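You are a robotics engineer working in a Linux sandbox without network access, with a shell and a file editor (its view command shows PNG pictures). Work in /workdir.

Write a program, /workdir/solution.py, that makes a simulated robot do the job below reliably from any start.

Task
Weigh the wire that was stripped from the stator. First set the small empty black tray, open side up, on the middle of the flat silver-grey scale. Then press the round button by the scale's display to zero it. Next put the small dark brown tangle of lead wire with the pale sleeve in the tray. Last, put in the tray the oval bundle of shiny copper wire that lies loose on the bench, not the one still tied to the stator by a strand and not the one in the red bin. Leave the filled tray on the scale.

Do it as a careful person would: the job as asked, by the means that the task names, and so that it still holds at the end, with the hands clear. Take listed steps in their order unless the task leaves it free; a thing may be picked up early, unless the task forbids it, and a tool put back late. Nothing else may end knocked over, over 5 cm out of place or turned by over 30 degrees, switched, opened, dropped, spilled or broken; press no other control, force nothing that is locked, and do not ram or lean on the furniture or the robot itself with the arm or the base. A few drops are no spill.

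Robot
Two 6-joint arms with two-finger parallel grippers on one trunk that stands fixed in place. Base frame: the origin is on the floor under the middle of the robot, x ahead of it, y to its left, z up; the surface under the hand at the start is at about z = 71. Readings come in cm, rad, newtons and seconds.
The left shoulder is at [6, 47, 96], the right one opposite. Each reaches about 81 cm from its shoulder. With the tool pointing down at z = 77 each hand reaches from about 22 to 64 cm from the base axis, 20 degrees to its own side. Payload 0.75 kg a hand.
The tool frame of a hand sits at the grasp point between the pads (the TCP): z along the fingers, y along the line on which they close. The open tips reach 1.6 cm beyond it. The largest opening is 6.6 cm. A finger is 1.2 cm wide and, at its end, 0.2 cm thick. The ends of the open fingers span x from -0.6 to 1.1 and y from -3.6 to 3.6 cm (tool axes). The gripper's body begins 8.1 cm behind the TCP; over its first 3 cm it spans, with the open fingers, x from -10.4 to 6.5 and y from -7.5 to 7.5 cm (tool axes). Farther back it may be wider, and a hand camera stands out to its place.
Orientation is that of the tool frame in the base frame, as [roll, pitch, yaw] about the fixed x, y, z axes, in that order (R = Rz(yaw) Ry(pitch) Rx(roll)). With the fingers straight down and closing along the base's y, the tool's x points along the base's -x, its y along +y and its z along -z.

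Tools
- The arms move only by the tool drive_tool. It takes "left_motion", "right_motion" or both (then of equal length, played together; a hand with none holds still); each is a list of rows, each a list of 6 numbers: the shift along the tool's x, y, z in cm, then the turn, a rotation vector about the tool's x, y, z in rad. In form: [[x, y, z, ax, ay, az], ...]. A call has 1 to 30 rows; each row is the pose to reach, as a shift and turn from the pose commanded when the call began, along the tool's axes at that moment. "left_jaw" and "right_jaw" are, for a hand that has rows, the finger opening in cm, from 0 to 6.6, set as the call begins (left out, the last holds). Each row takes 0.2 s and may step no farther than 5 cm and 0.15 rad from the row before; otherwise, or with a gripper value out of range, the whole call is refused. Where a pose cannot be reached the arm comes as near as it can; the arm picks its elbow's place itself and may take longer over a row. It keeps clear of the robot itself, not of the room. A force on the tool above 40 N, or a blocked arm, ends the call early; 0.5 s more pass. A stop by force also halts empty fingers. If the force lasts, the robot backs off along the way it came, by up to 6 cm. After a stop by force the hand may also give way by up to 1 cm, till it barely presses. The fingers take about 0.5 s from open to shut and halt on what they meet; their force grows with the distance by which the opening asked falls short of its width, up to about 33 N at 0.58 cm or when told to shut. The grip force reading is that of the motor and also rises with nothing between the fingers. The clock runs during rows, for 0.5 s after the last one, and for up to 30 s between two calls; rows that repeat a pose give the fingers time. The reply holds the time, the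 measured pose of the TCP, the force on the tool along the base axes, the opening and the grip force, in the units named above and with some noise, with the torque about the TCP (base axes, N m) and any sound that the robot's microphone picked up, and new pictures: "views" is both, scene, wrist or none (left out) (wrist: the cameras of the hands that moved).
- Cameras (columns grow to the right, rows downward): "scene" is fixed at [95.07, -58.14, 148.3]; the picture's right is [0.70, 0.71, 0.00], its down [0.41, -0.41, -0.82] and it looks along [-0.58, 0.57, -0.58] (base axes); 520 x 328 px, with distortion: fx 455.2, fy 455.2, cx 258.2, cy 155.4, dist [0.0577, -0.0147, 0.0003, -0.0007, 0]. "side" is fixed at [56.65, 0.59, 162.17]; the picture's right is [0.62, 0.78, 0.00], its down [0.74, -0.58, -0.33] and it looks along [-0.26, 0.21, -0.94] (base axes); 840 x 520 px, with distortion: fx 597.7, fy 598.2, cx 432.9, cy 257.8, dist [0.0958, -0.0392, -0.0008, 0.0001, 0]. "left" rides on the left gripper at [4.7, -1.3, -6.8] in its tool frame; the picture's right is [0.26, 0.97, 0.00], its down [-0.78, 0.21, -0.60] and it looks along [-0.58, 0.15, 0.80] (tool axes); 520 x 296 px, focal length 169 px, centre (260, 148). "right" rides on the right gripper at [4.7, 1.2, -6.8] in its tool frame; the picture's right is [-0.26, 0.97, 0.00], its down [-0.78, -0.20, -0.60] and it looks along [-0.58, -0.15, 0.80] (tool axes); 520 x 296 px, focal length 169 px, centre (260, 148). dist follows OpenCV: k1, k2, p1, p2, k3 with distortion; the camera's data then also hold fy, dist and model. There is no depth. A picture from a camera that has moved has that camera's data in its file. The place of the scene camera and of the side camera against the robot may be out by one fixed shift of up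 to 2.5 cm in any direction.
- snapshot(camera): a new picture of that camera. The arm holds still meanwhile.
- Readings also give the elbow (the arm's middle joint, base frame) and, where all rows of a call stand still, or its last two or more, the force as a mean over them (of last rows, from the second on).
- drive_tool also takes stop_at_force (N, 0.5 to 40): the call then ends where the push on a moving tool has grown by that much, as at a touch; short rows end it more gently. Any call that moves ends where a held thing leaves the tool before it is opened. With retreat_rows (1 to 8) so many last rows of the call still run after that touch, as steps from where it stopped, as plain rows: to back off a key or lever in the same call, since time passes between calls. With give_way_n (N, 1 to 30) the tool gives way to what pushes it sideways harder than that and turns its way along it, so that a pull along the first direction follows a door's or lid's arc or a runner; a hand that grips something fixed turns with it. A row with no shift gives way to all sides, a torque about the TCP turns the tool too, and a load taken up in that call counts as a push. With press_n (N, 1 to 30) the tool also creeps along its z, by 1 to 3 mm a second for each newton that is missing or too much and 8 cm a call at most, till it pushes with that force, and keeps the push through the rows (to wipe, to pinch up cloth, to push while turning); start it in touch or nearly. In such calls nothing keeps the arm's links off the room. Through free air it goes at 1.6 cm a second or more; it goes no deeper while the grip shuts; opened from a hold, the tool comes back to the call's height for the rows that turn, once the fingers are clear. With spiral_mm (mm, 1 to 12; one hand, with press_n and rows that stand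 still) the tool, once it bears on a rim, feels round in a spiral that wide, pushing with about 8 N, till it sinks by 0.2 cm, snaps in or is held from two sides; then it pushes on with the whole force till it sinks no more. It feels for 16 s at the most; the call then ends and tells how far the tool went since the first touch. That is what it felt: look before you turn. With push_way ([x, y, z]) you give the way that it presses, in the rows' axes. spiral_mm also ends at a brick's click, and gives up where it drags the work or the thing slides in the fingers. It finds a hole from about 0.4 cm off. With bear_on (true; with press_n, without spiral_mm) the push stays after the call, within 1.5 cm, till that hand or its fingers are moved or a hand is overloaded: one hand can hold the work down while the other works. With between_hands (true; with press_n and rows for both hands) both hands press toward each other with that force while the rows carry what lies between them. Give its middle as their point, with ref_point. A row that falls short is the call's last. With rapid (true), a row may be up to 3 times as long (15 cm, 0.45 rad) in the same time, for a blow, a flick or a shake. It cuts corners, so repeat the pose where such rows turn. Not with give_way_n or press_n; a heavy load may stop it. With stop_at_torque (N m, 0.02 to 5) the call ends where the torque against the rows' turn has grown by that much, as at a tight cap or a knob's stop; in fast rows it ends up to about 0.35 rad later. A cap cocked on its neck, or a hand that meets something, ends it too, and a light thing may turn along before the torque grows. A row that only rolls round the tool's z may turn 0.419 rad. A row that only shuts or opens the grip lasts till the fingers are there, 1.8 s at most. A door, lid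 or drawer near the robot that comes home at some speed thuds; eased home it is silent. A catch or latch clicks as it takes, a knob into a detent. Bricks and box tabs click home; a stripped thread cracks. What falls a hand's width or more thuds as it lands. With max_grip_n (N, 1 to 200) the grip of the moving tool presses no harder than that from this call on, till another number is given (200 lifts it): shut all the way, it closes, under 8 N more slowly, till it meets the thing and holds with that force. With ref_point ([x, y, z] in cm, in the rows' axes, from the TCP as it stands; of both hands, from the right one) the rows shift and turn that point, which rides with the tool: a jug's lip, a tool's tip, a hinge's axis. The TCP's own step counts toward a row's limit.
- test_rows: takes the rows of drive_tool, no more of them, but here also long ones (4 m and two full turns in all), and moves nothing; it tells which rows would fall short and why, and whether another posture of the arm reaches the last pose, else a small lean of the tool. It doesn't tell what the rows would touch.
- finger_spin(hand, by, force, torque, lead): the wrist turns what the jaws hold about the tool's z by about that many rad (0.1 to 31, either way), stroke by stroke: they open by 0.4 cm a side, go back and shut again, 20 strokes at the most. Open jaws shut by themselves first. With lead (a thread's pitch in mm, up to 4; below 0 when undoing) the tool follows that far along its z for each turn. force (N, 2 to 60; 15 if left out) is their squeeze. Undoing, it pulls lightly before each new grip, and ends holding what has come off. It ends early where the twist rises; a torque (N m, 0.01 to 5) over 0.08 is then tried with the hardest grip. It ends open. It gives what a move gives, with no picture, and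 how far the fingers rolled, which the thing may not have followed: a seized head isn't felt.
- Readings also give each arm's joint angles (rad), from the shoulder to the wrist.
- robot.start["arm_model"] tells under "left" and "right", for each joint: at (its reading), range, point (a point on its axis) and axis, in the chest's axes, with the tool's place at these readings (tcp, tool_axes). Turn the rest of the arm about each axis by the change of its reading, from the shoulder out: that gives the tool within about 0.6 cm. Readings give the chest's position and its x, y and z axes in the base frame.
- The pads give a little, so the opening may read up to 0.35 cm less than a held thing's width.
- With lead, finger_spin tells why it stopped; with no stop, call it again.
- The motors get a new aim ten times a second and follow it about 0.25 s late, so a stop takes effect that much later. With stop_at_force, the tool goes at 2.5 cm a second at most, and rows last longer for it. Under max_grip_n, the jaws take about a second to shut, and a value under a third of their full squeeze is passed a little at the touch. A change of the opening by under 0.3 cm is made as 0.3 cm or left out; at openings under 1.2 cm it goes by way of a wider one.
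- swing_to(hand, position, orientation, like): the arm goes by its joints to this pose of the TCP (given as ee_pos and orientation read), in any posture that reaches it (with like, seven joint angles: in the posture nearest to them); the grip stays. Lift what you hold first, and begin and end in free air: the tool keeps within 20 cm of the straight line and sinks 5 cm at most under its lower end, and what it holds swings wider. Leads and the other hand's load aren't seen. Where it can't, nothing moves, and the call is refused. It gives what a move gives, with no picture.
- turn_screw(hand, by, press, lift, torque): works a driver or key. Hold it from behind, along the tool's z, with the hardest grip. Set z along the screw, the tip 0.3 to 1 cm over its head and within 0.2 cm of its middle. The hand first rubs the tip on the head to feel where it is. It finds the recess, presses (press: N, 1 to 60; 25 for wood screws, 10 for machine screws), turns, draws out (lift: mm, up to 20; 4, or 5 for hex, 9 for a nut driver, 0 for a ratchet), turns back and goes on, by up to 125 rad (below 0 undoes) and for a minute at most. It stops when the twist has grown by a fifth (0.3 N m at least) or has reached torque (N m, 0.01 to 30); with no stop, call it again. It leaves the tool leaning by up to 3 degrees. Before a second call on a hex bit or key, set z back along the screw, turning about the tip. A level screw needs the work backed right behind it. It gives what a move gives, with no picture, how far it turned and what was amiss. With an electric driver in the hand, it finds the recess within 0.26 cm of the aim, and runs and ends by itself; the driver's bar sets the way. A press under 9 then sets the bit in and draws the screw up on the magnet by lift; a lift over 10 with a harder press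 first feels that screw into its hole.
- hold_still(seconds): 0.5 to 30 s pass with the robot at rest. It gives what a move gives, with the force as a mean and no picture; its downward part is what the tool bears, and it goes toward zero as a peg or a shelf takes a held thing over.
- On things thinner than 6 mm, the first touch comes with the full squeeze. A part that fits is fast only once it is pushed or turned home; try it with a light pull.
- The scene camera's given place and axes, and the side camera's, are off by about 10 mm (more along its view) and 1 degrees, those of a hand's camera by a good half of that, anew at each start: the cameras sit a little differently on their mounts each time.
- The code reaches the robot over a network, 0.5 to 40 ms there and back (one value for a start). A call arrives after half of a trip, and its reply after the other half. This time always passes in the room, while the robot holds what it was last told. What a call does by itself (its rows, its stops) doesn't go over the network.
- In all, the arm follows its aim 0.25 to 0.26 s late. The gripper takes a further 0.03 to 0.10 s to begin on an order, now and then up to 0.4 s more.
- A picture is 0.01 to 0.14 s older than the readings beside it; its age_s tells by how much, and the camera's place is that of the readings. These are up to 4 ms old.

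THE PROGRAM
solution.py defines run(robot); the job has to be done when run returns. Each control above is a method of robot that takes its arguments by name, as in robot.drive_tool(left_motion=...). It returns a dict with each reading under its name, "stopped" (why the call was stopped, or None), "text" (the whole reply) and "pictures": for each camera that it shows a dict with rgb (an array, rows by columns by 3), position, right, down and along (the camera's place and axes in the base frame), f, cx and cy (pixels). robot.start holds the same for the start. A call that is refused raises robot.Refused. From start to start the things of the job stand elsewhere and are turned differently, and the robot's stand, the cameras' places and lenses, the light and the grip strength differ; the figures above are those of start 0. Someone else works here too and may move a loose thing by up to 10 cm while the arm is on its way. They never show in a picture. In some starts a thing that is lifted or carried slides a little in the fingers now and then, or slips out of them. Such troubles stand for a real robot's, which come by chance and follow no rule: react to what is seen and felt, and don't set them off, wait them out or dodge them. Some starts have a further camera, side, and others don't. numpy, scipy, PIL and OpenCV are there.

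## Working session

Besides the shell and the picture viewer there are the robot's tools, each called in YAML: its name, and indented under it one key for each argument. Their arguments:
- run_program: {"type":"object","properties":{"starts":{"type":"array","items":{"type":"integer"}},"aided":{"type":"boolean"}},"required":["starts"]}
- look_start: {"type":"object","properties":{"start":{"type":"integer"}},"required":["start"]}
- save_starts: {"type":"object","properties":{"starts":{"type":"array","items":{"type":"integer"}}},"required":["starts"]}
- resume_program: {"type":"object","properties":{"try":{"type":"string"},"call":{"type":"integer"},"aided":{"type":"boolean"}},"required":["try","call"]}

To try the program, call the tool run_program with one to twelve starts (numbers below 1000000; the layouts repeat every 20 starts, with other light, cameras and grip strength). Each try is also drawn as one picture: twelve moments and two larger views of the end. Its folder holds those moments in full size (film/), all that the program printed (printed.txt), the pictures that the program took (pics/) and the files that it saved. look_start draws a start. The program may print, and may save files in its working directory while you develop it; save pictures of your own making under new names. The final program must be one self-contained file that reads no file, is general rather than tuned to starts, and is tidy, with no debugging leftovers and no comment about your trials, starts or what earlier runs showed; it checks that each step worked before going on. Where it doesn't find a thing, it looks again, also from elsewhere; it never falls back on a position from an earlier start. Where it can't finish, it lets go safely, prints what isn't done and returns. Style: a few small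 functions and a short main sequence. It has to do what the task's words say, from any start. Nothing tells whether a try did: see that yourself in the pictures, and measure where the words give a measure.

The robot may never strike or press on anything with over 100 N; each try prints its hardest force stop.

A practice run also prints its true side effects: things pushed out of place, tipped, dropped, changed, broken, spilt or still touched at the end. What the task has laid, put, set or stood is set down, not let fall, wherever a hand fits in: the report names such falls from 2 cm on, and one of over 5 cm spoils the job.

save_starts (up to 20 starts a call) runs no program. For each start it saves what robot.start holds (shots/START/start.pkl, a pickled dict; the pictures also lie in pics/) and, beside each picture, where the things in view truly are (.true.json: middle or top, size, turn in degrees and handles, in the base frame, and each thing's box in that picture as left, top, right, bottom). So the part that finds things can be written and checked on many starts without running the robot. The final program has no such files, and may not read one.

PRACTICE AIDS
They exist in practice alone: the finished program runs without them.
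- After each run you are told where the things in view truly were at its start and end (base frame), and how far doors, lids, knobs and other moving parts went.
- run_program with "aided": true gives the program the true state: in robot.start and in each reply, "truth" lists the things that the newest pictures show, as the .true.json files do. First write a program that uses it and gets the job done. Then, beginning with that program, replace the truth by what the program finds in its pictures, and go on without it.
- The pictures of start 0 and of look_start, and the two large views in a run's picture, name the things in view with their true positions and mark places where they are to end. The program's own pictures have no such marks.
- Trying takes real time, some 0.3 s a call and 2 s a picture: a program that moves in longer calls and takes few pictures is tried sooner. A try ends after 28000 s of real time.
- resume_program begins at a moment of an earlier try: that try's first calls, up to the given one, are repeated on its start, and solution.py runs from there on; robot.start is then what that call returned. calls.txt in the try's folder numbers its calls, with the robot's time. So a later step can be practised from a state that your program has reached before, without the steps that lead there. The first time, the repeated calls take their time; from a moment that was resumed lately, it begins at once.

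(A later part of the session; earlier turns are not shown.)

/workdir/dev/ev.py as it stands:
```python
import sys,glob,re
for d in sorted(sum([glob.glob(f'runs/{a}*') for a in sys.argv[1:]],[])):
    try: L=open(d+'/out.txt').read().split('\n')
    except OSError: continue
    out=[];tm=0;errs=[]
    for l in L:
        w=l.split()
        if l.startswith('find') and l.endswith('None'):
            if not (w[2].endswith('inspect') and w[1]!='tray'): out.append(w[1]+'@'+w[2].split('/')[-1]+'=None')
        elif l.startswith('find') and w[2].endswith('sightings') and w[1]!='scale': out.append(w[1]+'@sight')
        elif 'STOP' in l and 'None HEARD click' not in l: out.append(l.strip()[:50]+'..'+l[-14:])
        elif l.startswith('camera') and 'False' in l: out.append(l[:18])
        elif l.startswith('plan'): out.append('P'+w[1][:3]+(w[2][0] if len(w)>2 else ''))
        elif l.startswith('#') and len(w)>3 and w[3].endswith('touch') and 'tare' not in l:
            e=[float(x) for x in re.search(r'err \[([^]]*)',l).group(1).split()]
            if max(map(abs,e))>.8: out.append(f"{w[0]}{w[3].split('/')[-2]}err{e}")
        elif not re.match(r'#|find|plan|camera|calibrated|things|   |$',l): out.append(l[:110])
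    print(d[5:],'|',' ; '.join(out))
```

View /workdir/runs/024_start2003/film.png

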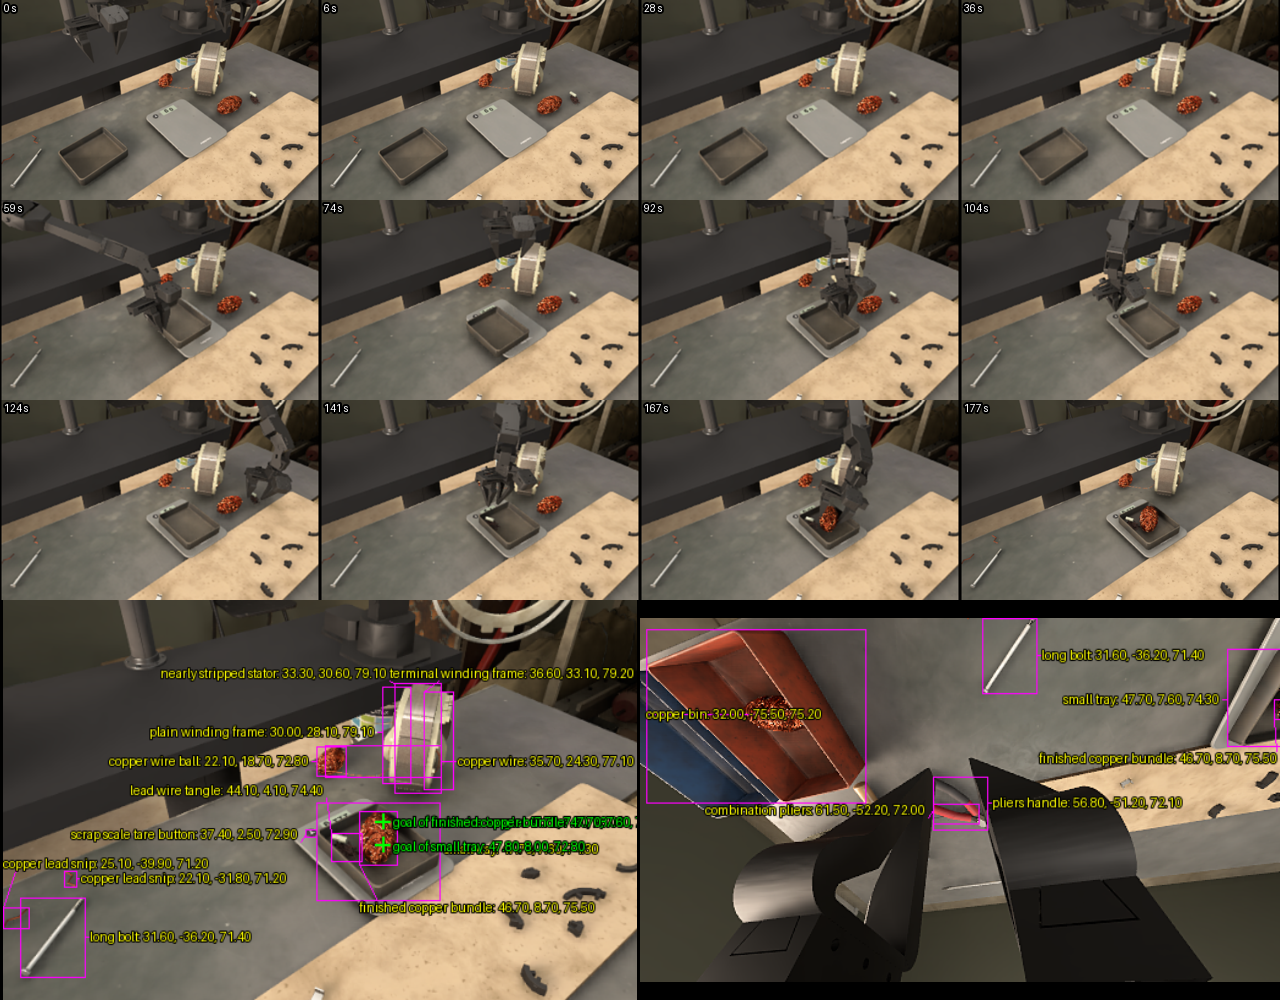

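run_program:
  starts: [2012,2013,2014,2015,2016,2017,2018,2019,3000,3006,3009,3005]

```text
start 2012: the program ran to its end; ended at 159 s after 82 calls; force stops 0; side effects: none; picture: runs/025_start2012/film.png
truly, at the start (base frame, cm): small tray middle [44.6, -17.7, 72.5], turned -128.0 degrees; scrap scale pan top [47.8, 3.0, 72.8], turned -90.0 degrees; scrap scale tare button middle [37.4, -2.5, 72.9], slid to -0.0 (shut 0.0, open 0.2); lead wire tangle middle [46.0, 31.4, 72.2], turned -80.0 degrees; finished copper bundle middle [49.6, 20.1, 73.3], turned 87.0 degrees; terminal winding frame middle [36.6, 28.1, 79.2], turned -53.0 degrees; nearly stripped stator middle [33.3, 25.6, 79.1], turned -53.0 degrees; plain winding frame middle [30.0, 23.1, 79.1], turned -53.0 degrees; copper wire middle [35.7, 19.3, 77.1]; scrap scale middle [46.0, 3.0, 71.9], turned -90.0 degrees; copper wire ball middle [22.1, 13.7, 72.8], turned -62.0 degrees; broken plastic piece middle [64.4, 18.8, 72.8], turned -80.0 degrees; spring clip middle [61.3, -19.2, 72.6], turned -60.0 degrees; copper lead snip middle [22.1, -36.8, 71.2], turned 0.0 degrees; long bolt middle [31.6, -41.2, 71.4], turned 132.0 degrees; broken plastic piece middle [67.6, 9.6, 72.8], turned 50.0 degrees
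truly, at the end (base frame, cm): small tray middle [47.6, 3.2, 74.3], turned -90.0 degrees; scrap scale pan top [47.8, 3.0, 72.8], turned -90.0 degrees; scrap scale tare button middle [37.4, -2.5, 72.9], slid to -0.0 (shut 0.0, open 0.2); lead wire tangle middle [45.8, -0.6, 74.4], turned 0.0 degrees; finished copper bundle middle [46.8, 5.3, 75.5], turned 134.0 degrees; terminal winding frame middle [36.6, 28.1, 79.2], turned -53.0 degrees; nearly stripped stator middle [33.3, 25.6, 79.1], turned -53.0 degrees; long bolt middle [31.6, -41.2, 71.4], turned 132.0 degrees; plain winding frame middle [30.0, 23.1, 79.1], turned -53.0 degrees; copper lead snip middle [25.1, -44.9, 71.2], turned -70.0 degrees; copper lead snip middle [22.1, -36.8, 71.2], turned 0.0 degrees; copper wire middle [35.7, 19.3, 77.1]; pliers handle middle [56.8, -56.2, 72.1], turned to 0.0 degrees (shut 0.0, open 32.0); combination pliers middle [61.5, -57.2, 72.0], turned -138.0 degrees; copper wire ball middle [22.1, 13.7, 72.8], turned -62.0 degrees
truly, parts that move: scrap scale tare button slides from 0 (shut) to 2 (open) mm: -0 at the start, -0 to 2 on the way, -0 at the end; pliers handle turns from 0 (shut) to 32 (open) degrees: 0 at the start, 0 to 0 on the way, 0 at the end
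Done.

start 2013: the program ran to its end; ended at 188 s after 95 calls; force stops 0; side effects: none; picture: runs/025_start2013/film.png
truly, at the start (base frame, cm): small tray middle [36.8, -16.6, 72.5], turned -87.0 degrees; scrap scale pan top [42.8, 3.0, 72.8], turned -90.0 degrees; scrap scale tare button middle [32.4, -2.5, 72.9], slid to -0.0 (shut 0.0, open 0.2); lead wire tangle middle [41.9, 36.5, 72.2], turned -172.0 degrees; finished copper bundle middle [45.0, 20.8, 73.3], turned -69.0 degrees; terminal winding frame middle [31.6, 28.1, 79.2], turned -53.0 degrees; nearly stripped stator middle [28.3, 25.6, 79.1], turned -53.0 degrees; copper wire middle [30.7, 19.4, 77.1]; plain winding frame middle [25.0, 23.1, 79.1], turned -53.0 degrees; broken plastic piece middle [59.4, 18.8, 72.8], turned -80.0 degrees; scrap scale middle [41.0, 3.0, 71.9], turned -90.0 degrees; broken plastic piece middle [66.4, 21.1, 72.7], turned 110.0 degrees; broken plastic piece middle [62.6, 9.6, 72.8], turned 50.0 degrees; broken plastic piece middle [67.2, 31.6, 72.6], turned -70.0 degrees; copper wire ball middle [17.1, 13.7, 72.8], turned -62.0 degrees; broken plastic piece middle [68.9, 15.0, 72.9], turned -10.0 degrees
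truly, at the end (base frame, cm): small tray middle [42.8, 3.1, 74.3], turned -91.0 degrees; scrap scale pan top [42.8, 3.0, 72.8], turned -90.0 degrees; scrap scale tare button middle [32.4, -2.5, 72.9], slid to -0.0 (shut 0.0, open 0.2); lead wire tangle middle [46.6, 6.9, 74.4], turned -91.0 degrees; finished copper bundle middle [43.2, 2.6, 75.5], turned 93.0 degrees; terminal winding frame middle [31.6, 28.1, 79.2], turned -53.0 degrees; nearly stripped stator middle [28.3, 25.6, 79.1], turned -53.0 degrees; long bolt middle [26.6, -41.2, 71.4], turned 132.0 degrees; plain winding frame middle [25.0, 23.1, 79.1], turned -53.0 degrees; copper lead snip middle [20.1, -44.9, 71.2], turned -70.0 degrees; copper wire middle [30.7, 19.4, 77.1]; copper lead snip middle [17.1, -36.8, 71.2], turned 0.0 degrees; pliers handle middle [51.9, -56.2, 72.1], turned to 0.0 degrees (shut 0.0, open 32.0); combination pliers middle [56.5, -57.2, 72.0], turned -138.0 degrees
truly, parts that move: scrap scale tare button slides from 0 (shut) to 2 (open) mm: -0 at the start, -0 to 2 on the way, -0 at the end; pliers handle turns from 0 (shut) to 32 (open) degrees: 0 at the start, 0 to 0 on the way, 0 at the end
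Trouble with 'put the tangle in the tray': stopped in row 3 (left hand): the held thing left the tool; the commanded pose is now the measured one
Done.

start 2014: the program ran to its end; ended at 171 s after 82 calls; force stops 0; side effects: none; picture: runs/025_start2014/film.png
truly, at the start (base frame, cm): small tray middle [41.2, -19.2, 72.5], turned 103.0 degrees; scrap scale pan top [42.8, 8.0, 72.8], turned -90.0 degrees; scrap scale tare button middle [32.4, 2.5, 72.9], slid to -0.0 (shut 0.0, open 0.2); lead wire tangle middle [45.2, 43.6, 72.2], turned -170.0 degrees; finished copper bundle middle [43.3, 27.7, 73.3], turned -89.0 degrees; terminal winding frame middle [31.6, 33.1, 79.2], turned -53.0 degrees; nearly stripped stator middle [28.3, 30.6, 79.1], turned -53.0 degrees; copper wire middle [30.7, 24.4, 77.1]; plain winding frame middle [25.0, 28.1, 79.1], turned -53.0 degrees; scrap scale middle [41.0, 8.0, 71.9], turned -90.0 degrees; spring clip middle [56.3, -14.2, 72.6], turned -60.0 degrees; broken plastic piece middle [59.4, 23.8, 72.8], turned -80.0 degrees; broken plastic piece middle [66.4, 26.1, 72.7], turned 110.0 degrees; broken plastic piece middle [67.2, 36.6, 72.6], turned -70.0 degrees; copper wire ball middle [17.1, 18.7, 72.8], turned -62.0 degrees; plywood board middle [62.6, 7.3, 71.6], turned -89.0 degrees
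truly, at the end (base frame, cm): small tray middle [43.1, 8.7, 74.3], turned 90.0 degrees; scrap scale pan top [42.8, 8.0, 72.8], turned -90.0 degrees; scrap scale tare button middle [32.4, 2.5, 72.9], slid to -0.0 (shut 0.0, open 0.2); lead wire tangle middle [45.8, 13.3, 74.4], turned 45.0 degrees; finished copper bundle middle [44.1, 7.0, 75.5], turned 45.0 degrees; terminal winding frame middle [31.6, 33.1, 79.2], turned -53.0 degrees; nearly stripped stator middle [28.3, 30.6, 79.1], turned -53.0 degrees; plain winding frame middle [25.0, 28.1, 79.1], turned -53.0 degrees; copper wire middle [30.7, 24.4, 77.1]; long bolt middle [26.6, -36.2, 71.4], turned 132.0 degrees; copper lead snip middle [20.1, -39.9, 71.2], turned -70.0 degrees; pliers handle middle [51.9, -51.2, 72.1], turned to 0.0 degrees (shut 0.0, open 32.0); combination pliers middle [56.5, -52.2, 72.0], turned -138.0 degrees; copper wire ball middle [17.1, 18.7, 72.8], turned -62.0 degrees; copper bin middle [27.0, -75.5, 75.2], turned -90.0 degrees; finished copper bundle middle [25.0, -76.0, 73.7], turned -105.0 degrees
truly, parts that move: scrap scale tare button slides from 0 (shut) to 2 (open) mm: -0 at the start, -0 to 2 on the way, -0 at the end; pliers handle turns from 0 (shut) to 32 (open) degrees: 0 at the start, 0 to 0 on the way, 0 at the end
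Done.

start 2015: the program ran to its end; ended at 161 s after 82 calls; force stops 0; side effects: none; picture: runs/025_start2015/film.png
truly, at the start (base frame, cm): small tray middle [36.7, -16.0, 72.5], turned -101.0 degrees; scrap scale pan top [47.8, 8.0, 72.8], turned -90.0 degrees; scrap scale tare button middle [37.4, 2.5, 72.9], slid to -0.0 (shut 0.0, open 0.2); lead wire tangle middle [50.3, 37.6, 72.2], turned -92.0 degrees; finished copper bundle middle [51.0, 25.0, 73.3], turned 0.0 degrees; terminal winding frame middle [36.6, 33.1, 79.2], turned -53.0 degrees; nearly stripped stator middle [33.3, 30.6, 79.1], turned -53.0 degrees; copper wire middle [35.7, 24.4, 77.1]; plain winding frame middle [30.0, 28.1, 79.1], turned -53.0 degrees; scrap scale middle [46.0, 8.0, 71.9], turned -90.0 degrees; copper wire ball middle [22.1, 18.7, 72.8], turned -62.0 degrees; copper lead snip middle [22.1, -31.8, 71.2], turned 0.0 degrees; broken plastic piece middle [64.4, 23.8, 72.8], turned -80.0 degrees; spring clip middle [61.3, -14.2, 72.6], turned -60.0 degrees; long bolt middle [31.6, -36.2, 71.4], turned 132.0 degrees; broken plastic piece middle [67.6, 14.6, 72.8], turned 50.0 degrees
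truly, at the end (base frame, cm): small tray middle [48.1, 7.8, 74.3], turned -90.0 degrees; scrap scale pan top [47.8, 8.0, 72.8], turned -90.0 degrees; scrap scale tare button middle [37.4, 2.5, 72.9], slid to -0.0 (shut 0.0, open 0.2); lead wire tangle middle [50.9, 11.4, 74.4], turned 89.0 degrees; finished copper bundle middle [47.0, 7.1, 75.5], turned 90.0 degrees; terminal winding frame middle [36.6, 33.1, 79.2], turned -53.0 degrees; nearly stripped stator middle [33.3, 30.6, 79.1], turned -53.0 degrees; plain winding frame middle [30.0, 28.1, 79.1], turned -53.0 degrees; long bolt middle [31.6, -36.2, 71.4], turned 132.0 degrees; copper wire middle [35.7, 24.4, 77.1]; copper lead snip middle [25.1, -39.9, 71.2], turned -70.0 degrees; copper lead snip middle [22.1, -31.8, 71.2], turned 0.0 degrees; pliers handle middle [56.9, -51.2, 72.1], turned to 0.0 degrees (shut 0.0, open 32.0); copper wire ball middle [22.1, 18.7, 72.8], turned -62.0 degrees; combination pliers middle [61.5, -52.2, 72.0], turned -138.0 degrees; copper bin middle [32.0, -75.5, 75.2], turned -90.0 degrees
truly, parts that move: scrap scale tare button slides from 0 (shut) to 2 (open) mm: -0 at the start, -0 to 2 on the way, -0 at the end; pliers handle turns from 0 (shut) to 32 (open) degrees: 0 at the start, 0 to 0 on the way, 0 at the end
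Done.

start 2016: the program ran to its end; ended at 181 s after 85 calls; force stops 0; side effects: none; picture: runs/025_start2016/film.png
truly, at the start (base frame, cm): small tray middle [31.7, -19.2, 72.5], turned 113.0 degrees; scrap scale pan top [42.8, 3.0, 72.8], turned -90.0 degrees; scrap scale tare button middle [32.4, -2.5, 72.9], slid to -0.0 (shut 0.0, open 0.2); lead wire tangle middle [45.4, 27.5, 72.2], turned 103.0 degrees; finished copper bundle middle [46.0, 20.0, 73.3], turned 0.0 degrees; terminal winding frame middle [31.6, 28.1, 79.2], turned -53.0 degrees; nearly stripped stator middle [28.3, 25.6, 79.1], turned -53.0 degrees; copper wire middle [30.7, 19.4, 77.1]; plain winding frame middle [25.0, 23.1, 79.1], turned -53.0 degrees; spring clip middle [56.3, -19.2, 72.6], turned -60.0 degrees; scrap scale middle [41.0, 3.0, 71.9], turned -90.0 degrees; copper wire ball middle [17.1, 13.7, 72.8], turned -62.0 degrees; long bolt middle [26.6, -41.2, 71.4], turned 132.0 degrees; broken plastic piece middle [59.4, 18.8, 72.8], turned -80.0 degrees; copper lead snip middle [17.1, -36.8, 71.2], turned 0.0 degrees; broken plastic piece middle [62.6, 9.6, 72.8], turned 50.0 degrees
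truly, at the end (base frame, cm): small tray middle [43.0, 3.0, 74.3], turned 90.0 degrees; scrap scale pan top [42.8, 3.0, 72.8], turned -90.0 degrees; scrap scale tare button middle [32.4, -2.5, 72.9], slid to -0.0 (shut 0.0, open 0.2); lead wire tangle middle [46.4, 7.4, 74.4], turned -91.0 degrees; finished copper bundle middle [43.2, 1.6, 75.5], turned 137.0 degrees; terminal winding frame middle [31.6, 28.1, 79.2], turned -53.0 degrees; nearly stripped stator middle [28.3, 25.6, 79.1], turned -53.0 degrees; long bolt middle [26.6, -41.2, 71.4], turned 132.0 degrees; plain winding frame middle [25.0, 23.1, 79.1], turned -53.0 degrees; copper lead snip middle [20.1, -44.9, 71.2], turned -70.0 degrees; copper wire middle [30.7, 19.4, 77.1]; copper lead snip middle [17.1, -36.8, 71.2], turned 0.0 degrees; pliers handle middle [51.9, -56.2, 72.1], turned to 0.0 degrees (shut 0.0, open 32.0); combination pliers middle [56.5, -57.2, 72.0], turned -138.0 degrees
truly, parts that move: scrap scale tare button slides from 0 (shut) to 2 (open) mm: -0 at the start, -0 to 2 on the way, -0 at the end; pliers handle turns from 0 (shut) to 32 (open) degrees: 0 at the start, 0 to 0 on the way, 0 at the end
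Done.

start 2017: the program ran to its end; ended at 170 s after 79 calls; force stops 0; side effects: none; picture: runs/025_start2017/film.png
truly, at the start (base frame, cm): small tray middle [37.9, -23.6, 72.5], turned -110.0 degrees; scrap scale pan top [42.8, 3.0, 72.8], turned -90.0 degrees; scrap scale tare button middle [32.4, -2.5, 72.9], slid to -0.0 (shut 0.0, open 0.2); lead wire tangle middle [43.6, 34.9, 72.2], turned -67.0 degrees; finished copper bundle middle [46.0, 20.0, 73.3], turned 0.0 degrees; copper wire middle [30.7, 19.3, 77.1]; plain winding frame middle [25.0, 23.1, 79.1], turned -53.0 degrees; nearly stripped stator middle [28.3, 25.6, 79.1], turned -53.0 degrees; terminal winding frame middle [31.6, 28.1, 79.2], turned -53.0 degrees; scrap scale middle [41.0, 3.0, 71.9], turned -90.0 degrees; spring clip middle [56.3, -19.2, 72.6], turned -60.0 degrees; copper wire ball middle [17.1, 13.7, 72.8], turned -62.0 degrees; plywood board middle [62.6, 2.3, 71.6], turned -89.0 degrees; broken plastic piece middle [59.4, 18.8, 72.8], turned -80.0 degrees; long bolt middle [26.6, -41.2, 71.4], turned 132.0 degrees; broken plastic piece middle [62.6, 9.6, 72.8], turned 50.0 degrees
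truly, at the end (base frame, cm): small tray middle [43.0, 3.0, 74.3], turned -91.0 degrees; scrap scale pan top [42.8, 3.0, 72.8], turned -90.0 degrees; scrap scale tare button middle [32.4, -2.5, 72.9], slid to -0.0 (shut 0.0, open 0.2); lead wire tangle middle [46.0, 7.1, 74.4], turned 94.0 degrees; finished copper bundle middle [43.0, 2.1, 75.5], turned 91.0 degrees; terminal winding frame middle [31.6, 28.1, 79.2], turned -53.0 degrees; nearly stripped stator middle [28.3, 25.6, 79.1], turned -53.0 degrees; plain winding frame middle [25.0, 23.1, 79.1], turned -53.0 degrees; long bolt middle [26.6, -41.2, 71.4], turned 132.0 degrees; copper lead snip middle [20.1, -44.9, 71.2], turned -70.0 degrees; copper wire middle [30.7, 19.3, 77.1]; copper lead snip middle [17.1, -36.8, 71.2], turned 0.0 degrees; pliers handle middle [51.8, -56.2, 72.1], turned to 0.0 degrees (shut 0.0, open 32.0); combination pliers middle [56.5, -57.2, 72.0], turned -138.0 degrees
truly, parts that move: scrap scale tare button slides from 0 (shut) to 2 (open) mm: -0 at the start, -0 to 2 on the way, -0 at the end; pliers handle turns from 0 (shut) to 32 (open) degrees: 0 at the start, 0 to 0 on the way, 0 at the end
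Done.

start 2018: the program ran to its end; ended at 162 s after 81 calls; force stops 0; side effects: none; picture: runs/025_start2018/film.png
truly, at the start (base frame, cm): small tray middle [35.2, -23.4, 72.5], turned -104.0 degrees; scrap scale pan top [42.8, 3.0, 72.8], turned -90.0 degrees; scrap scale tare button middle [32.4, -2.5, 72.9], slid to -0.0 (shut 0.0, open 0.2); lead wire tangle middle [45.2, 27.5, 72.2], turned 134.0 degrees; finished copper bundle middle [46.0, 20.0, 73.3], turned 0.0 degrees; copper wire middle [30.7, 19.3, 77.1]; plain winding frame middle [25.0, 23.1, 79.1], turned -53.0 degrees; nearly stripped stator middle [28.3, 25.6, 79.1], turned -53.0 degrees; terminal winding frame middle [31.6, 28.1, 79.2], turned -53.0 degrees; spring clip middle [56.3, -19.2, 72.6], turned -60.0 degrees; scrap scale middle [41.0, 3.0, 71.9], turned -90.0 degrees; copper wire ball middle [17.1, 13.7, 72.8], turned -62.0 degrees; long bolt middle [26.6, -41.2, 71.4], turned 132.0 degrees; copper lead snip middle [17.1, -36.8, 71.2], turned 0.0 degrees; plywood board middle [62.6, 2.3, 71.6], turned -89.0 degrees; broken plastic piece middle [59.4, 18.8, 72.8], turned -80.0 degrees
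truly, at the end (base frame, cm): small tray middle [42.9, 2.8, 74.3], turned -91.0 degrees; scrap scale pan top [42.8, 3.0, 72.8], turned -90.0 degrees; scrap scale tare button middle [32.4, -2.5, 72.9], slid to -0.0 (shut 0.0, open 0.2); lead wire tangle middle [45.5, 6.9, 74.4], turned 0.0 degrees; finished copper bundle middle [43.1, 2.1, 75.5], turned -180.0 degrees; terminal winding frame middle [31.6, 28.1, 79.2], turned -53.0 degrees; nearly stripped stator middle [28.3, 25.6, 79.1], turned -53.0 degrees; long bolt middle [26.6, -41.2, 71.4], turned 132.0 degrees; plain winding frame middle [25.0, 23.1, 79.1], turned -53.0 degrees; copper lead snip middle [20.1, -44.9, 71.2], turned -70.0 degrees; copper wire middle [30.7, 19.3, 77.1]; copper lead snip middle [17.1, -36.8, 71.2], turned 0.0 degrees; pliers handle middle [51.8, -56.2, 72.1], turned to 0.0 degrees (shut 0.0, open 32.0); combination pliers middle [56.5, -57.2, 72.0], turned -138.0 degrees
truly, parts that move: scrap scale tare button slides from 0 (shut) to 2 (open) mm: -0 at the start, -0 to 2 on the way, -0 at the end; pliers handle turns from 0 (shut) to 32 (open) degrees: 0 at the start, 0 to 0 on the way, 0 at the end
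Done.

start 2019: the program ran to its end; ended at 159 s after 78 calls; force stops 0; side effects: none; picture: runs/025_start2019/film.png
truly, at the start (base frame, cm): small tray middle [30.6, -21.8, 72.5], turned -164.0 degrees; scrap scale pan top [42.8, 3.0, 72.8], turned -90.0 degrees; scrap scale tare button middle [32.4, -2.5, 72.9], slid to -0.0 (shut 0.0, open 0.2); lead wire tangle middle [40.8, 41.1, 72.2], turned -88.0 degrees; finished copper bundle middle [45.2, 19.7, 73.3], turned -71.0 degrees; terminal winding frame middle [31.6, 28.1, 79.2], turned -53.0 degrees; copper wire middle [30.7, 19.4, 77.1]; nearly stripped stator middle [28.3, 25.6, 79.1], turned -53.0 degrees; plain winding frame middle [25.0, 23.1, 79.1], turned -53.0 degrees; scrap scale middle [41.0, 3.0, 71.9], turned -90.0 degrees; spring clip middle [56.3, -19.2, 72.6], turned -60.0 degrees; copper wire ball middle [17.1, 13.7, 72.8], turned -62.0 degrees; broken plastic piece middle [59.4, 18.8, 72.8], turned -80.0 degrees; plywood board middle [62.6, 2.3, 71.6], turned -89.0 degrees; broken plastic piece middle [62.6, 9.6, 72.8], turned 50.0 degrees; long bolt middle [26.6, -41.2, 71.4], turned 132.0 degrees
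truly, at the end (base frame, cm): small tray middle [43.1, 2.7, 74.3], turned 90.0 degrees; scrap scale pan top [42.8, 3.0, 72.8], turned -90.0 degrees; scrap scale tare button middle [32.4, -2.5, 72.9], slid to -0.0 (shut 0.0, open 0.2); lead wire tangle middle [46.1, 6.6, 74.4], turned 92.0 degrees; finished copper bundle middle [42.9, 1.8, 75.5], turned -180.0 degrees; terminal winding frame middle [31.6, 28.1, 79.2], turned -53.0 degrees; nearly stripped stator middle [28.3, 25.6, 79.1], turned -53.0 degrees; long bolt middle [26.6, -41.2, 71.4], turned 132.0 degrees; plain winding frame middle [25.0, 23.1, 79.1], turned -53.0 degrees; copper lead snip middle [20.1, -44.9, 71.2], turned -70.0 degrees; copper wire middle [30.7, 19.4, 77.1]; pliers handle middle [51.9, -56.2, 72.1], turned to 0.0 degrees (shut 0.0, open 32.0); combination pliers middle [56.5, -57.2, 72.0], turned -138.0 degrees
truly, parts that move: scrap scale tare button slides from 0 (shut) to 2 (open) mm: -0 at the start, -0 to 2 on the way, -0 at the end; pliers handle turns from 0 (shut) to 32 (open) degrees: 0 at the start, 0 to 0 on the way, 0 at the end
Done.

start 3000: the program ran to its end; ended at 147 s after 83 calls; force stops 0; side effects: none; picture: runs/025_start3000/film.png
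truly, at the start (base frame, cm): small tray middle [32.6, -7.5, 72.5], turned -128.0 degrees; scrap scale pan top [42.8, 13.0, 72.8], turned -90.0 degrees; scrap scale tare button middle [32.4, 7.5, 72.9], slid to -0.0 (shut 0.0, open 0.2); lead wire tangle middle [41.7, 43.8, 72.2], turned -45.0 degrees; finished copper bundle middle [46.6, 33.1, 73.3], turned -91.0 degrees; terminal winding frame middle [31.6, 38.1, 79.2], turned -53.0 degrees; nearly stripped stator middle [28.3, 35.6, 79.1], turned -53.0 degrees; copper wire middle [30.7, 29.3, 77.1]; plain winding frame middle [25.0, 33.1, 79.1], turned -53.0 degrees; scrap scale middle [41.0, 13.0, 71.9], turned -90.0 degrees; broken plastic piece middle [59.4, 28.8, 72.8], turned -80.0 degrees; spring clip middle [56.3, -9.2, 72.6], turned -60.0 degrees; broken plastic piece middle [66.4, 31.1, 72.7], turned 110.0 degrees; broken plastic piece middle [62.6, 19.6, 72.8], turned 50.0 degrees; copper wire ball middle [17.1, 23.7, 72.8], turned -62.0 degrees; broken plastic piece middle [67.2, 41.6, 72.6], turned -70.0 degrees
truly, at the end (base frame, cm): small tray middle [43.0, 13.0, 74.3], turned -91.0 degrees; scrap scale pan top [42.8, 13.0, 72.8], turned -90.0 degrees; scrap scale tare button middle [32.4, 7.5, 72.9], slid to -0.0 (shut 0.0, open 0.2); lead wire tangle middle [40.2, 9.3, 74.4], turned 43.0 degrees; finished copper bundle middle [43.7, 15.8, 75.5], turned 134.0 degrees; terminal winding frame middle [31.6, 38.1, 79.2], turned -53.0 degrees; nearly stripped stator middle [28.3, 35.6, 79.1], turned -53.0 degrees; plain winding frame middle [25.0, 33.1, 79.1], turned -53.0 degrees; copper wire middle [30.7, 29.3, 77.1]; long bolt middle [26.6, -31.2, 71.4], turned 132.0 degrees; copper lead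 snip middle [20.1, -34.9, 71.2], turned -70.0 degrees; pliers handle middle [51.8, -46.2, 72.1], turned to 0.0 degrees (shut 0.0, open 32.0); combination pliers middle [56.5, -47.2, 72.0], turned -138.0 degrees; copper bin middle [27.0, -70.5, 75.2], turned -90.0 degrees; finished copper bundle middle [25.0, -71.0, 73.7], turned -105.0 degrees; copper wire ball middle [17.1, 23.7, 72.8], turned -62.0 degrees
truly, parts that move: scrap scale tare button slides from 0 (shut) to 2 (open) mm: -0 at the start, -0 to 2 on the way, -0 at the end; pliers handle turns from 0 (shut) to 32 (open) degrees: 0 at the start, 0 to 0 on the way, 0 at the end
Done.

start 3006: the program ran to its end; ended at 138 s after 76 calls; force stops 0; side effects: none; picture: runs/025_start3006/film.png
truly, at the start (base frame, cm): small tray middle [37.6, -10.2, 72.5], turned 109.0 degrees; scrap scale pan top [42.8, 13.0, 72.8], turned -90.0 degrees; scrap scale tare button middle [32.4, 7.5, 72.9], slid to -0.0 (shut 0.0, open 0.2); lead wire tangle middle [45.1, 43.3, 72.2], turned 35.0 degrees; finished copper bundle middle [44.3, 28.6, 73.3], turned 119.0 degrees; terminal winding frame middle [31.6, 38.1, 79.2], turned -53.0 degrees; nearly stripped stator middle [28.3, 35.6, 79.1], turned -53.0 degrees; plain winding frame middle [25.0, 33.1, 79.1], turned -53.0 degrees; copper wire middle [30.7, 29.4, 77.1]; scrap scale middle [41.0, 13.0, 71.9], turned -90.0 degrees; copper lead snip middle [17.1, -26.8, 71.2], turned 0.0 degrees; spring clip middle [56.3, -9.2, 72.6], turned -60.0 degrees; long bolt middle [26.6, -31.2, 71.4], turned 132.0 degrees; copper wire ball middle [17.1, 23.7, 72.8], turned -62.0 degrees; broken plastic piece middle [59.4, 28.8, 72.8], turned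 -80.0 degrees; copper lead snip middle [20.1, -34.9, 71.2], turned -70.0 degrees
truly, at the end (base frame, cm): small tray middle [43.5, 13.8, 74.3], turned 91.0 degrees; scrap scale pan top [42.8, 13.0, 72.8], turned -90.0 degrees; scrap scale tare button middle [32.4, 7.5, 72.9], slid to -0.0 (shut 0.0, open 0.2); lead wire tangle middle [41.2, 10.4, 74.4], turned 45.0 degrees; finished copper bundle middle [43.7, 16.9, 75.5], turned 136.0 degrees; terminal winding frame middle [31.6, 38.1, 79.2], turned -53.0 degrees; nearly stripped stator middle [28.3, 35.6, 79.1], turned -53.0 degrees; plain winding frame middle [25.0, 33.1, 79.1], turned -53.0 degrees; copper wire middle [30.7, 29.4, 77.1]; long bolt middle [26.6, -31.2, 71.4], turned 132.0 degrees; copper lead snip middle [20.1, -34.9, 71.2], turned -70.0 degrees; pliers handle middle [51.9, -46.2, 72.1], turned to 0.0 degrees (shut 0.0, open 32.0); combination pliers middle [56.5, -47.2, 72.0], turned -138.0 degrees; copper bin middle [27.0, -70.5, 75.2], turned -90.0 degrees; finished copper bundle middle [25.0, -71.0, 73.7], turned -105.0 degrees; copper wire ball middle [17.1, 23.7, 72.8], turned -62.0 degrees
truly, parts that move: scrap scale tare button slides from 0 (shut) to 2 (open) mm: -0 at the start, -0 to 2 on the way, -0 at the end; pliers handle turns from 0 (shut) to 32 (open) degrees: 0 at the start, 0 to 0 on the way, 0 at the end
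Done.

start 3009: the program ran to its end; ended at 158 s after 81 calls; force stops 0; side effects: none; picture: runs/025_start3009/film.png
truly, at the start (base frame, cm): small tray middle [35.8, -14.5, 72.5], turned 156.0 degrees; scrap scale pan top [47.8, 8.0, 72.8], turned -90.0 degrees; scrap scale tare button middle [37.4, 2.5, 72.9], slid to -0.0 (shut 0.0, open 0.2); lead wire tangle middle [43.2, 45.2, 72.2], turned -42.0 degrees; finished copper bundle middle [51.0, 25.0, 73.3], turned 0.0 degrees; plain winding frame middle [30.0, 28.1, 79.1], turned -53.0 degrees; terminal winding frame middle [36.6, 33.1, 79.2], turned -53.0 degrees; nearly stripped stator middle [33.3, 30.6, 79.1], turned -53.0 degrees; copper wire middle [35.7, 24.4, 77.1]; copper wire ball middle [22.1, 18.7, 72.8], turned -62.0 degrees; scrap scale middle [46.0, 8.0, 71.9], turned -90.0 degrees; copper lead snip middle [22.1, -31.8, 71.2], turned 0.0 degrees; long bolt middle [31.6, -36.2, 71.4], turned 132.0 degrees; broken plastic piece middle [64.4, 23.8, 72.8], turned -80.0 degrees
truly, at the end (base frame, cm): small tray middle [47.6, 7.4, 74.3], turned 90.0 degrees; scrap scale pan top [47.8, 8.0, 72.8], turned -90.0 degrees; scrap scale tare button middle [37.4, 2.5, 72.9], slid to -0.0 (shut 0.0, open 0.2); lead wire tangle middle [51.4, 11.7, 74.4], turned 89.0 degrees; finished copper bundle middle [47.4, 6.3, 75.5], turned 89.0 degrees; terminal winding frame middle [36.6, 33.1, 79.2], turned -53.0 degrees; nearly stripped stator middle [33.3, 30.6, 79.1], turned -53.0 degrees; plain winding frame middle [30.0, 28.1, 79.1], turned -53.0 degrees; long bolt middle [31.6, -36.2, 71.4], turned 132.0 degrees; copper lead snip middle [25.1, -39.9, 71.2], turned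 -70.0 degrees; copper wire middle [35.7, 24.4, 77.1]; copper lead snip middle [22.1, -31.8, 71.2], turned 0.0 degrees; pliers handle middle [56.9, -51.2, 72.1], turned to 0.0 degrees (shut 0.0, open 32.0); copper wire ball middle [22.1, 18.7, 72.8], turned -62.0 degrees; copper bin middle [32.0, -75.5, 75.2], turned -90.0 degrees; combination pliers middle [61.5, -52.2, 72.0], turned -138.0 degrees
truly, parts that move: scrap scale tare button slides from 0 (shut) to 2 (open) mm: -0 at the start, -0 to 2 on the way, -0 at the end; pliers handle turns from 0 (shut) to 32 (open) degrees: 0 at the start, 0 to 0 on the way, 0 at the end
Done.

start 3005: the program ran to its end; ended at 230 s after 117 calls; force stops 0; side effects: none; picture: runs/025_start3005/film.png
truly, at the start (base frame, cm): small tray middle [44.3, -21.0, 72.5], turned 19.0 degrees; scrap scale pan top [47.8, 8.0, 72.8], turned -90.0 degrees; scrap scale tare button middle [37.4, 2.5, 72.9], slid to -0.0 (shut 0.0, open 0.2); lead wire tangle middle [51.3, 37.7, 72.2], turned 74.0 degrees; finished copper bundle middle [49.2, 24.1, 73.3], turned 96.0 degrees; terminal winding frame middle [36.6, 33.1, 79.2], turned -53.0 degrees; nearly stripped stator middle [33.3, 30.6, 79.1], turned -53.0 degrees; plain winding frame middle [30.0, 28.1, 79.1], turned -53.0 degrees; copper wire middle [35.7, 24.4, 77.1]; copper wire ball middle [22.1, 18.7, 72.8], turned -62.0 degrees; scrap scale middle [46.0, 8.0, 71.9], turned -90.0 degrees; broken plastic piece middle [64.4, 23.8, 72.8], turned -80.0 degrees; copper lead snip middle [22.1, -31.8, 71.2], turned 0.0 degrees; spring clip middle [61.3, -14.2, 72.6], turned -60.0 degrees; long bolt middle [31.6, -36.2, 71.4], turned 132.0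 degrees; broken plastic piece middle [67.6, 14.6, 72.8], turned 50.0 degrees
truly, at the end (base frame, cm): small tray middle [47.8, 8.2, 74.3], turned -1.0 degrees; scrap scale pan top [47.8, 8.0, 72.8], turned -90.0 degrees; scrap scale tare button middle [37.4, 2.5, 72.9], slid to -0.0 (shut 0.0, open 0.2); lead wire tangle middle [44.2, 5.5, 74.4], turned -179.0 degrees; finished copper bundle middle [48.9, 10.3, 75.5], turned 4.0 degrees; terminal winding frame middle [36.6, 33.1, 79.2], turned -53.0 degrees; nearly stripped stator middle [33.3, 30.6, 79.1], turned -53.0 degrees; plain winding frame middle [30.0, 28.1, 79.1], turned -53.0 degrees; copper wire middle [35.7, 24.4, 77.1]; long bolt middle [31.6, -36.2, 71.4], turned 132.0 degrees; copper lead snip middle [25.1, -39.9, 71.2], turned -70.0 degrees; copper lead snip middle [22.1, -31.8, 71.2], turned 0.0 degrees; pliers handle middle [56.9, -51.2, 72.1], turned to 0.0 degrees (shut 0.0, open 32.0); copper wire ball middle [22.1, 18.7, 72.8], turned -62.0 degrees; copper bin middle [32.0, -75.5, 75.2], turned -90.0 degrees; combination pliers middle [61.5, -52.2, 72.0], turned -138.0 degrees
truly, parts that move: scrap scale tare button slides from 0 (shut) to 2 (open) mm: -0 at the start, -0 to 2 on the way, -0 at the end; pliers handle turns from 0 (shut) to 32 (open) degrees: 0 at the start, 0 to 0 on the way, 0 at the end
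Trouble with 'set the tray on the scale': stopped in row 6 (right hand): the held thing left the tool; the commanded pose is now the measured one
Trouble with 'set the tray on the scale': the grip missed the tray
Trouble with 'set the tray on the scale': stopped in row 6 (right hand): the held thing left the tool; the commanded pose is now the measured one
Done.
```

```bash
cd /workdir; python dev/ev.py 025; grep -n "carry\|plan\|find tray\|STOP\|grip\|Trouble" runs/025_start3005/out.txt | head -64 | cut -c1-200
```

```text
025_start2012 | Ptrar ; Ptrar ; Ptanl ; Pbunl ; Done.
025_start2013 | Ptrar ; Ptanl ; #55 STOP stopped in row 3 (left hand): the held th..one HEARD None ; Trouble with 'put the tangle in the tray': stopped in row 3 (left hand): the held thing left the tool; the com ; Ptanl ; #70set_downerr[0.17, -0.06, 0.81] ; Pbunl ; Done.
025_start2014 | Ptrar ; #31set_downerr[0.03, 0.39, 0.94] ; Ptanl ; Pbunl ; Done.
025_start2015 | Ptrar ; Ptanl ; Ptanl ; Pbunl ; Done.
025_start2016 | Ptrar ; Ptanl ; tangle@close_look=None ; Pbunl ; Done.
025_start2017 | Ptrar ; Ptanl ; Pbunl ; Done.
025_start2018 | Ptrar ; Ptanl ; Ptanl ; Pbunl ; Done.
025_start2019 | Ptrar ; Ptanl ; Pbunl ; Done.
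025_start3000 | Ptral ; Ptral ; Ptanl ; Pbunl ; Done.
025_start3005 | Ptrar ; #26 STOP stopped in row 6 (right hand): the held t..one HEARD None ; Trouble with 'set the tray on the scale': stopped in row 6 (right hand): the held thing left the tool; the com ; Ptrar ; Trouble with 'set the tray on the scale': the grip missed the tray ; Ptrar ; Ptrar ; #50 STOP stopped in row 6 (right hand): the held t..one HEARD None ; Trouble with 'set the tray on the scale': stopped in row 6 (right hand): the held thing left the tool; the com ; Ptrar ; Ptanl ; Pbunl ; Done.
025_start3006 | Ptral ; Ptanl ; Pbunl ; Done.
025_start3009 | Ptral ; Ptanl ; Pbunl ; Done.
15:find tray persist/survey [ 40.59 -20.66  71.    19.32]
20:plan tray right pick [ 33.63 -22.9   73.54] z [-0.16  0.45 -0.88] x [ 0.29 -0.83 -0.48] place [36.36  8.32 75.34] z [-0.    0.48 -0.88] x [ 0.   -0.88 -0.48]
23:find tray persist/put/approach/close_look [ 40.17 -20.35  71.    19.37]
24:#21 grip 3.6 -> 3.6 0.1
25:#22 t45 r persist/put/carry/travel 7 to [ 34.   -24.86  77.92] err [0.23 0.07 0.09] deg [ 0.2 -0.2 -0.3] F [2.3 0.7 5.4] gap 3.6
26:#23 t48 r persist/put/carry/take/touch 9 to [ 33.21 -22.6   73.54] err [-0.04  0.05  0.14] deg [ 0.4 -0.1 -0.2] F [-8.9 -5.1  9.8] gap 3.6
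27:#24 t49 r persist/put/carry/take/touch 1 to [ 33.21 -22.6   73.97] err [-0.26 -0.06 -0.22] deg [-0.3  0.2  0.2] F [ 7.6  2.9 -9.9] gap 3.6
28:#25 grip 0.0 -> 0.34 33.2
29:   #26 STOP stopped in row 6 (right hand): the held thing left the tool; the commanded pose is now the measured one HEARD None
30:#27 grip 2.0 -> 2.01 0.1
31:#28 t57 r persist/put/carry/let_go/move 6 to [ 32.89 -22.65  86.31] err [-0.13  0.02 -0.24] deg [-0.1  0.4  0.1] F [-0.5 -0.5 -9.7] gap 2.01
32:Trouble with 'set the tray on the scale': stopped in row 6 (right hand): the held thing left the tool; the commanded pose is now the measured one
33:plan tray right pick [ 32.92 -22.6   73.54] z [-0.16  0.45 -0.88] x [ 0.29 -0.83 -0.48] place [36.36  8.32 75.34] z [-0.    0.48 -0.88] x [ 0.   -0.88 -0.48]
35:#30 grip 6.6 -> 6.57 0.1
36:find tray persist/put/approach/close_look [ 39.2  -20.17  71.    23.53]
37:#32 grip 3.6 -> 3.56 0.1
38:#33 t66 r persist/put/carry/travel 7 to [ 33.38 -25.12  77.92] err [0.05 0.46 0.19] deg [ 0.3  0.1 -0.1] F [2.3 2.  5.3] gap 3.56
39:#34 t67 r persist/put/carry/move 1 to [ 33.38 -25.12  77.92] err [-0.03 -0.03 -0.12] deg [ 0.2  0.3 -0. ] F [2.7 1.8 4.4] gap 3.56
40:#35 t69 r persist/put/carry/take/touch 8 to [ 32.42 -22.92  73.54] err [ 0.31 -0.28  0.14] deg [-0.1 -0.1 -0.2] F [-7.4 -4.2  6.5] gap 3.56
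41:#36 t70 r persist/put/carry/take/touch 1 to [ 32.42 -22.92  73.97] err [ 0.17 -0.31  0.13] deg [-0.3 -0.2  0.4] F [ 10.5   4.5 -10.8] gap 3.56
42:#37 grip 0.0 -> 0.0 25.9
43:#38 grip 2.0 -> 2.01 0.1
44:#39 t76 r persist/put/carry/let_go/move 6 to [ 32.48 -23.25  81.1 ] err [ 0.06 -0.31  0.22] deg [-0.2 -0.4  0.3] F [-0.3  0.5 -9.1] gap 2.01
45:Trouble with 'set the tray on the scale': the grip missed the tray
46:plan tray right pick [ 32.55 -23.26  73.54] z [-0.19  0.44 -0.88] x [ 0.36 -0.8  -0.48] place [36.36  8.32 75.34] z [-0.    0.48 -0.88] x [ 0.   -0.88 -0.48]
48:#41 grip 6.6 -> 6.54 0.0
49:find tray persist/put/approach/close_look [ 39.62 -10.37  71.    23.62]
50:plan tray right pick [ 32.85 -13.13  73.54] z [-0.19  0.44 -0.88] x [ 0.35 -0.8  -0.48] place [36.36  8.32 75.34] z [-0.    0.48 -0.88] x [ 0.   -0.88 -0.48]
52:find tray persist/put/approach/close_look [ 39.59 -10.45  71.    23.81]
53:#45 grip 3.6 -> 3.63 0.1
54:#46 t87 r persist/put/carry/travel 7 to [ 33.79 -15.43  77.92] err [0.14 0.26 0.08] deg [ 0.1 -0.2  0.2] F [2.5 0.8 5.4] gap 3.63
55:#47 t89 r persist/put/carry/take/touch 8 to [ 32.83 -13.23  73.54] err [ 0.13 -0.02  0.15] deg [ 0.5 -0.1 -0. ] F [-8.5 -7.4  7.8] gap 3.63
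56:#48 t90 r persist/put/carry/take/touch 1 to [ 32.83 -13.23  73.98] err [ 0.04 -0.13 -0.24] deg [-0.   0.2 -0.2] F [11.2  6.7 -9.5] gap 3.63
57:#49 grip 0.0 -> 0.34 33.0
58:   #50 STOP stopped in row 6 (right hand): the held thing left the tool; the commanded pose is now the measured one HEARD None
59:#51 grip 2.0 -> 2.01 0.1
60:#52 t98 r persist/put/carry/let_go/move 6 to [ 32.75 -13.4   86.39] err [-0.21 -0.17 -0.33] deg [-0.3  0.4  0.2] F [-0.5  0.7 -8.9] gap 2.01
61:Trouble with 'set the tray on the scale': stopped in row 6 (right hand): the held thing left the tool; the commanded pose is now the measured one
62:plan tray right pick [ 32.74 -13.4   73.54] z [-0.19  0.44 -0.88] x [ 0.35 -0.8  -0.48] place [36.36  8.32 75.34] z [-0.    0.48 -0.88] x [ 0.   -0.88 -0.48]
64:#54 grip 6.6 -> 6.57 0.0
65:find tray persist/put/approach/close_look [ 38.64 -10.39  71.    27.64]
66:#56 grip 3.6 -> 3.56 0.0
67:#57 t107 r persist/put/carry/travel 7 to [ 33.19 -15.74  77.92] err [-0.13  0.23  0.12] deg [ 0.   0.  -0.1] F [1.6 2.  3.1] gap 3.56
68:#58 t110 r persist/put/carry/take/touch 8 to [ 32.08 -13.62  73.54] err [ 0.17 -0.08  0.16] deg [ 0.2 -0.1  0.3] F [-8.3 -7.7  8. ] gap 3.56
69:#59 t110 r persist/put/carry/take/touch 1 to [ 32.08 -13.62  73.99] err [-0.01 -0.23 -0.09] deg [-0.2  0.2  0.3] F [11.4  7.2 -9.9] gap 3.56
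70:#60 grip 0.0 -> 0.34 33.3
71:#61 t114 r persist/put/carry/move 5 to [ 32.08 -13.62  79.77] err [-0.21 -0.28 -0.38] deg [-0.4  0.5  0.1] F [ 10.    7.  -10.7] gap 0.34
72:#62 t117 r persist/put/carry/set_down/travel 9 to [36.36  8.32 78.77] err [ 0.35 -0.36 -0.06] deg [-0.4 -0.5  0. ] F [-15.7 -21.6   2.7] gap 0.34
73:#63 t118 r persist/put/carry/set_down/move 1 to [36.36  8.32 78.77] err [0.05 0.11 0.07] deg [ 0.2 -0.1 -0.1] F [-16.1 -20.5   4. ] gap 0.34
74:#64 t120 r persist/put/carry/set_down/touch 6 to [36.36  8.32 75.67] err [0.03 0.09 0.08] deg [-0.3 -0.1 -0.1] F [-11.4 -15.7   4. ] gap 0.34
75:#65 grip 2.0 -> 2.05 0.1
76:#66 t123 r persist/put/carry/let_go/move 6 to [36.35  8.58 82.81] err [-0.02 -0.08 -0.66] deg [-0.5  0.   0.1] F [-0.3 -0.3 -7.7] gap 2.05
80:find tray persist/put/inspect [43.7   8.59 72.8   0.38]
85:#72 grip 0.0 -> 0.0 25.5
88:   #75 STOP None HEARD click
93:#79 grip 6.6 -> 6.6 0.1
95:plan tangle left pick [47.86 38.13 73.09] z [-0.2   0.02 -0.98] x [-0.1 -1.   0. ] place [39.7   5.94 75.27] z [ 0.   -0.2  -0.98] x [1.   0.01 0.  ]
98:#83 grip 5.0 -> 4.99 0.0
99:#84 t156 l persist/put/carry/travel 4 to [48.2  38.23 77.99] err [0.06 0.16 0.39] deg [-0.  -0.4  0.1] F [-19.2   4.1   3.5] gap 4.99
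100:#85 t157 l persist/put/carry/move 1 to [48.2  38.23 77.99] err [ 0.08 -0.06  0.01] deg [0.1 0.  0.1] F [-18.5   5.6   4.2] gap 4.99
101:#86 t159 l persist/put/carry/take/touch 9 to [47.25 38.53 73.09] err [ 0.02 -0.15  0.13] deg [ 0.1  0.  -0.2] F [-0.5  0.7  9.5] gap 4.99
102:#87 t160 l persist/put/carry/take/touch 1 to [47.25 38.53 73.51] err [-0.17 -0.1  -0.24] deg [ 0.2  0.4 -0.2] F [19.8 -4.3 -7.1] gap 5.02
103:#88 grip 0.0 -> 2.14 33.3
104:#89 t164 l persist/put/carry/move 7 to [47.25 38.53 81.27] err [-0.3  -0.16 -0.52] deg [ 0.1  0.8 -0.3] F [-0.9 -0.5 -8.7] gap 2.11
```

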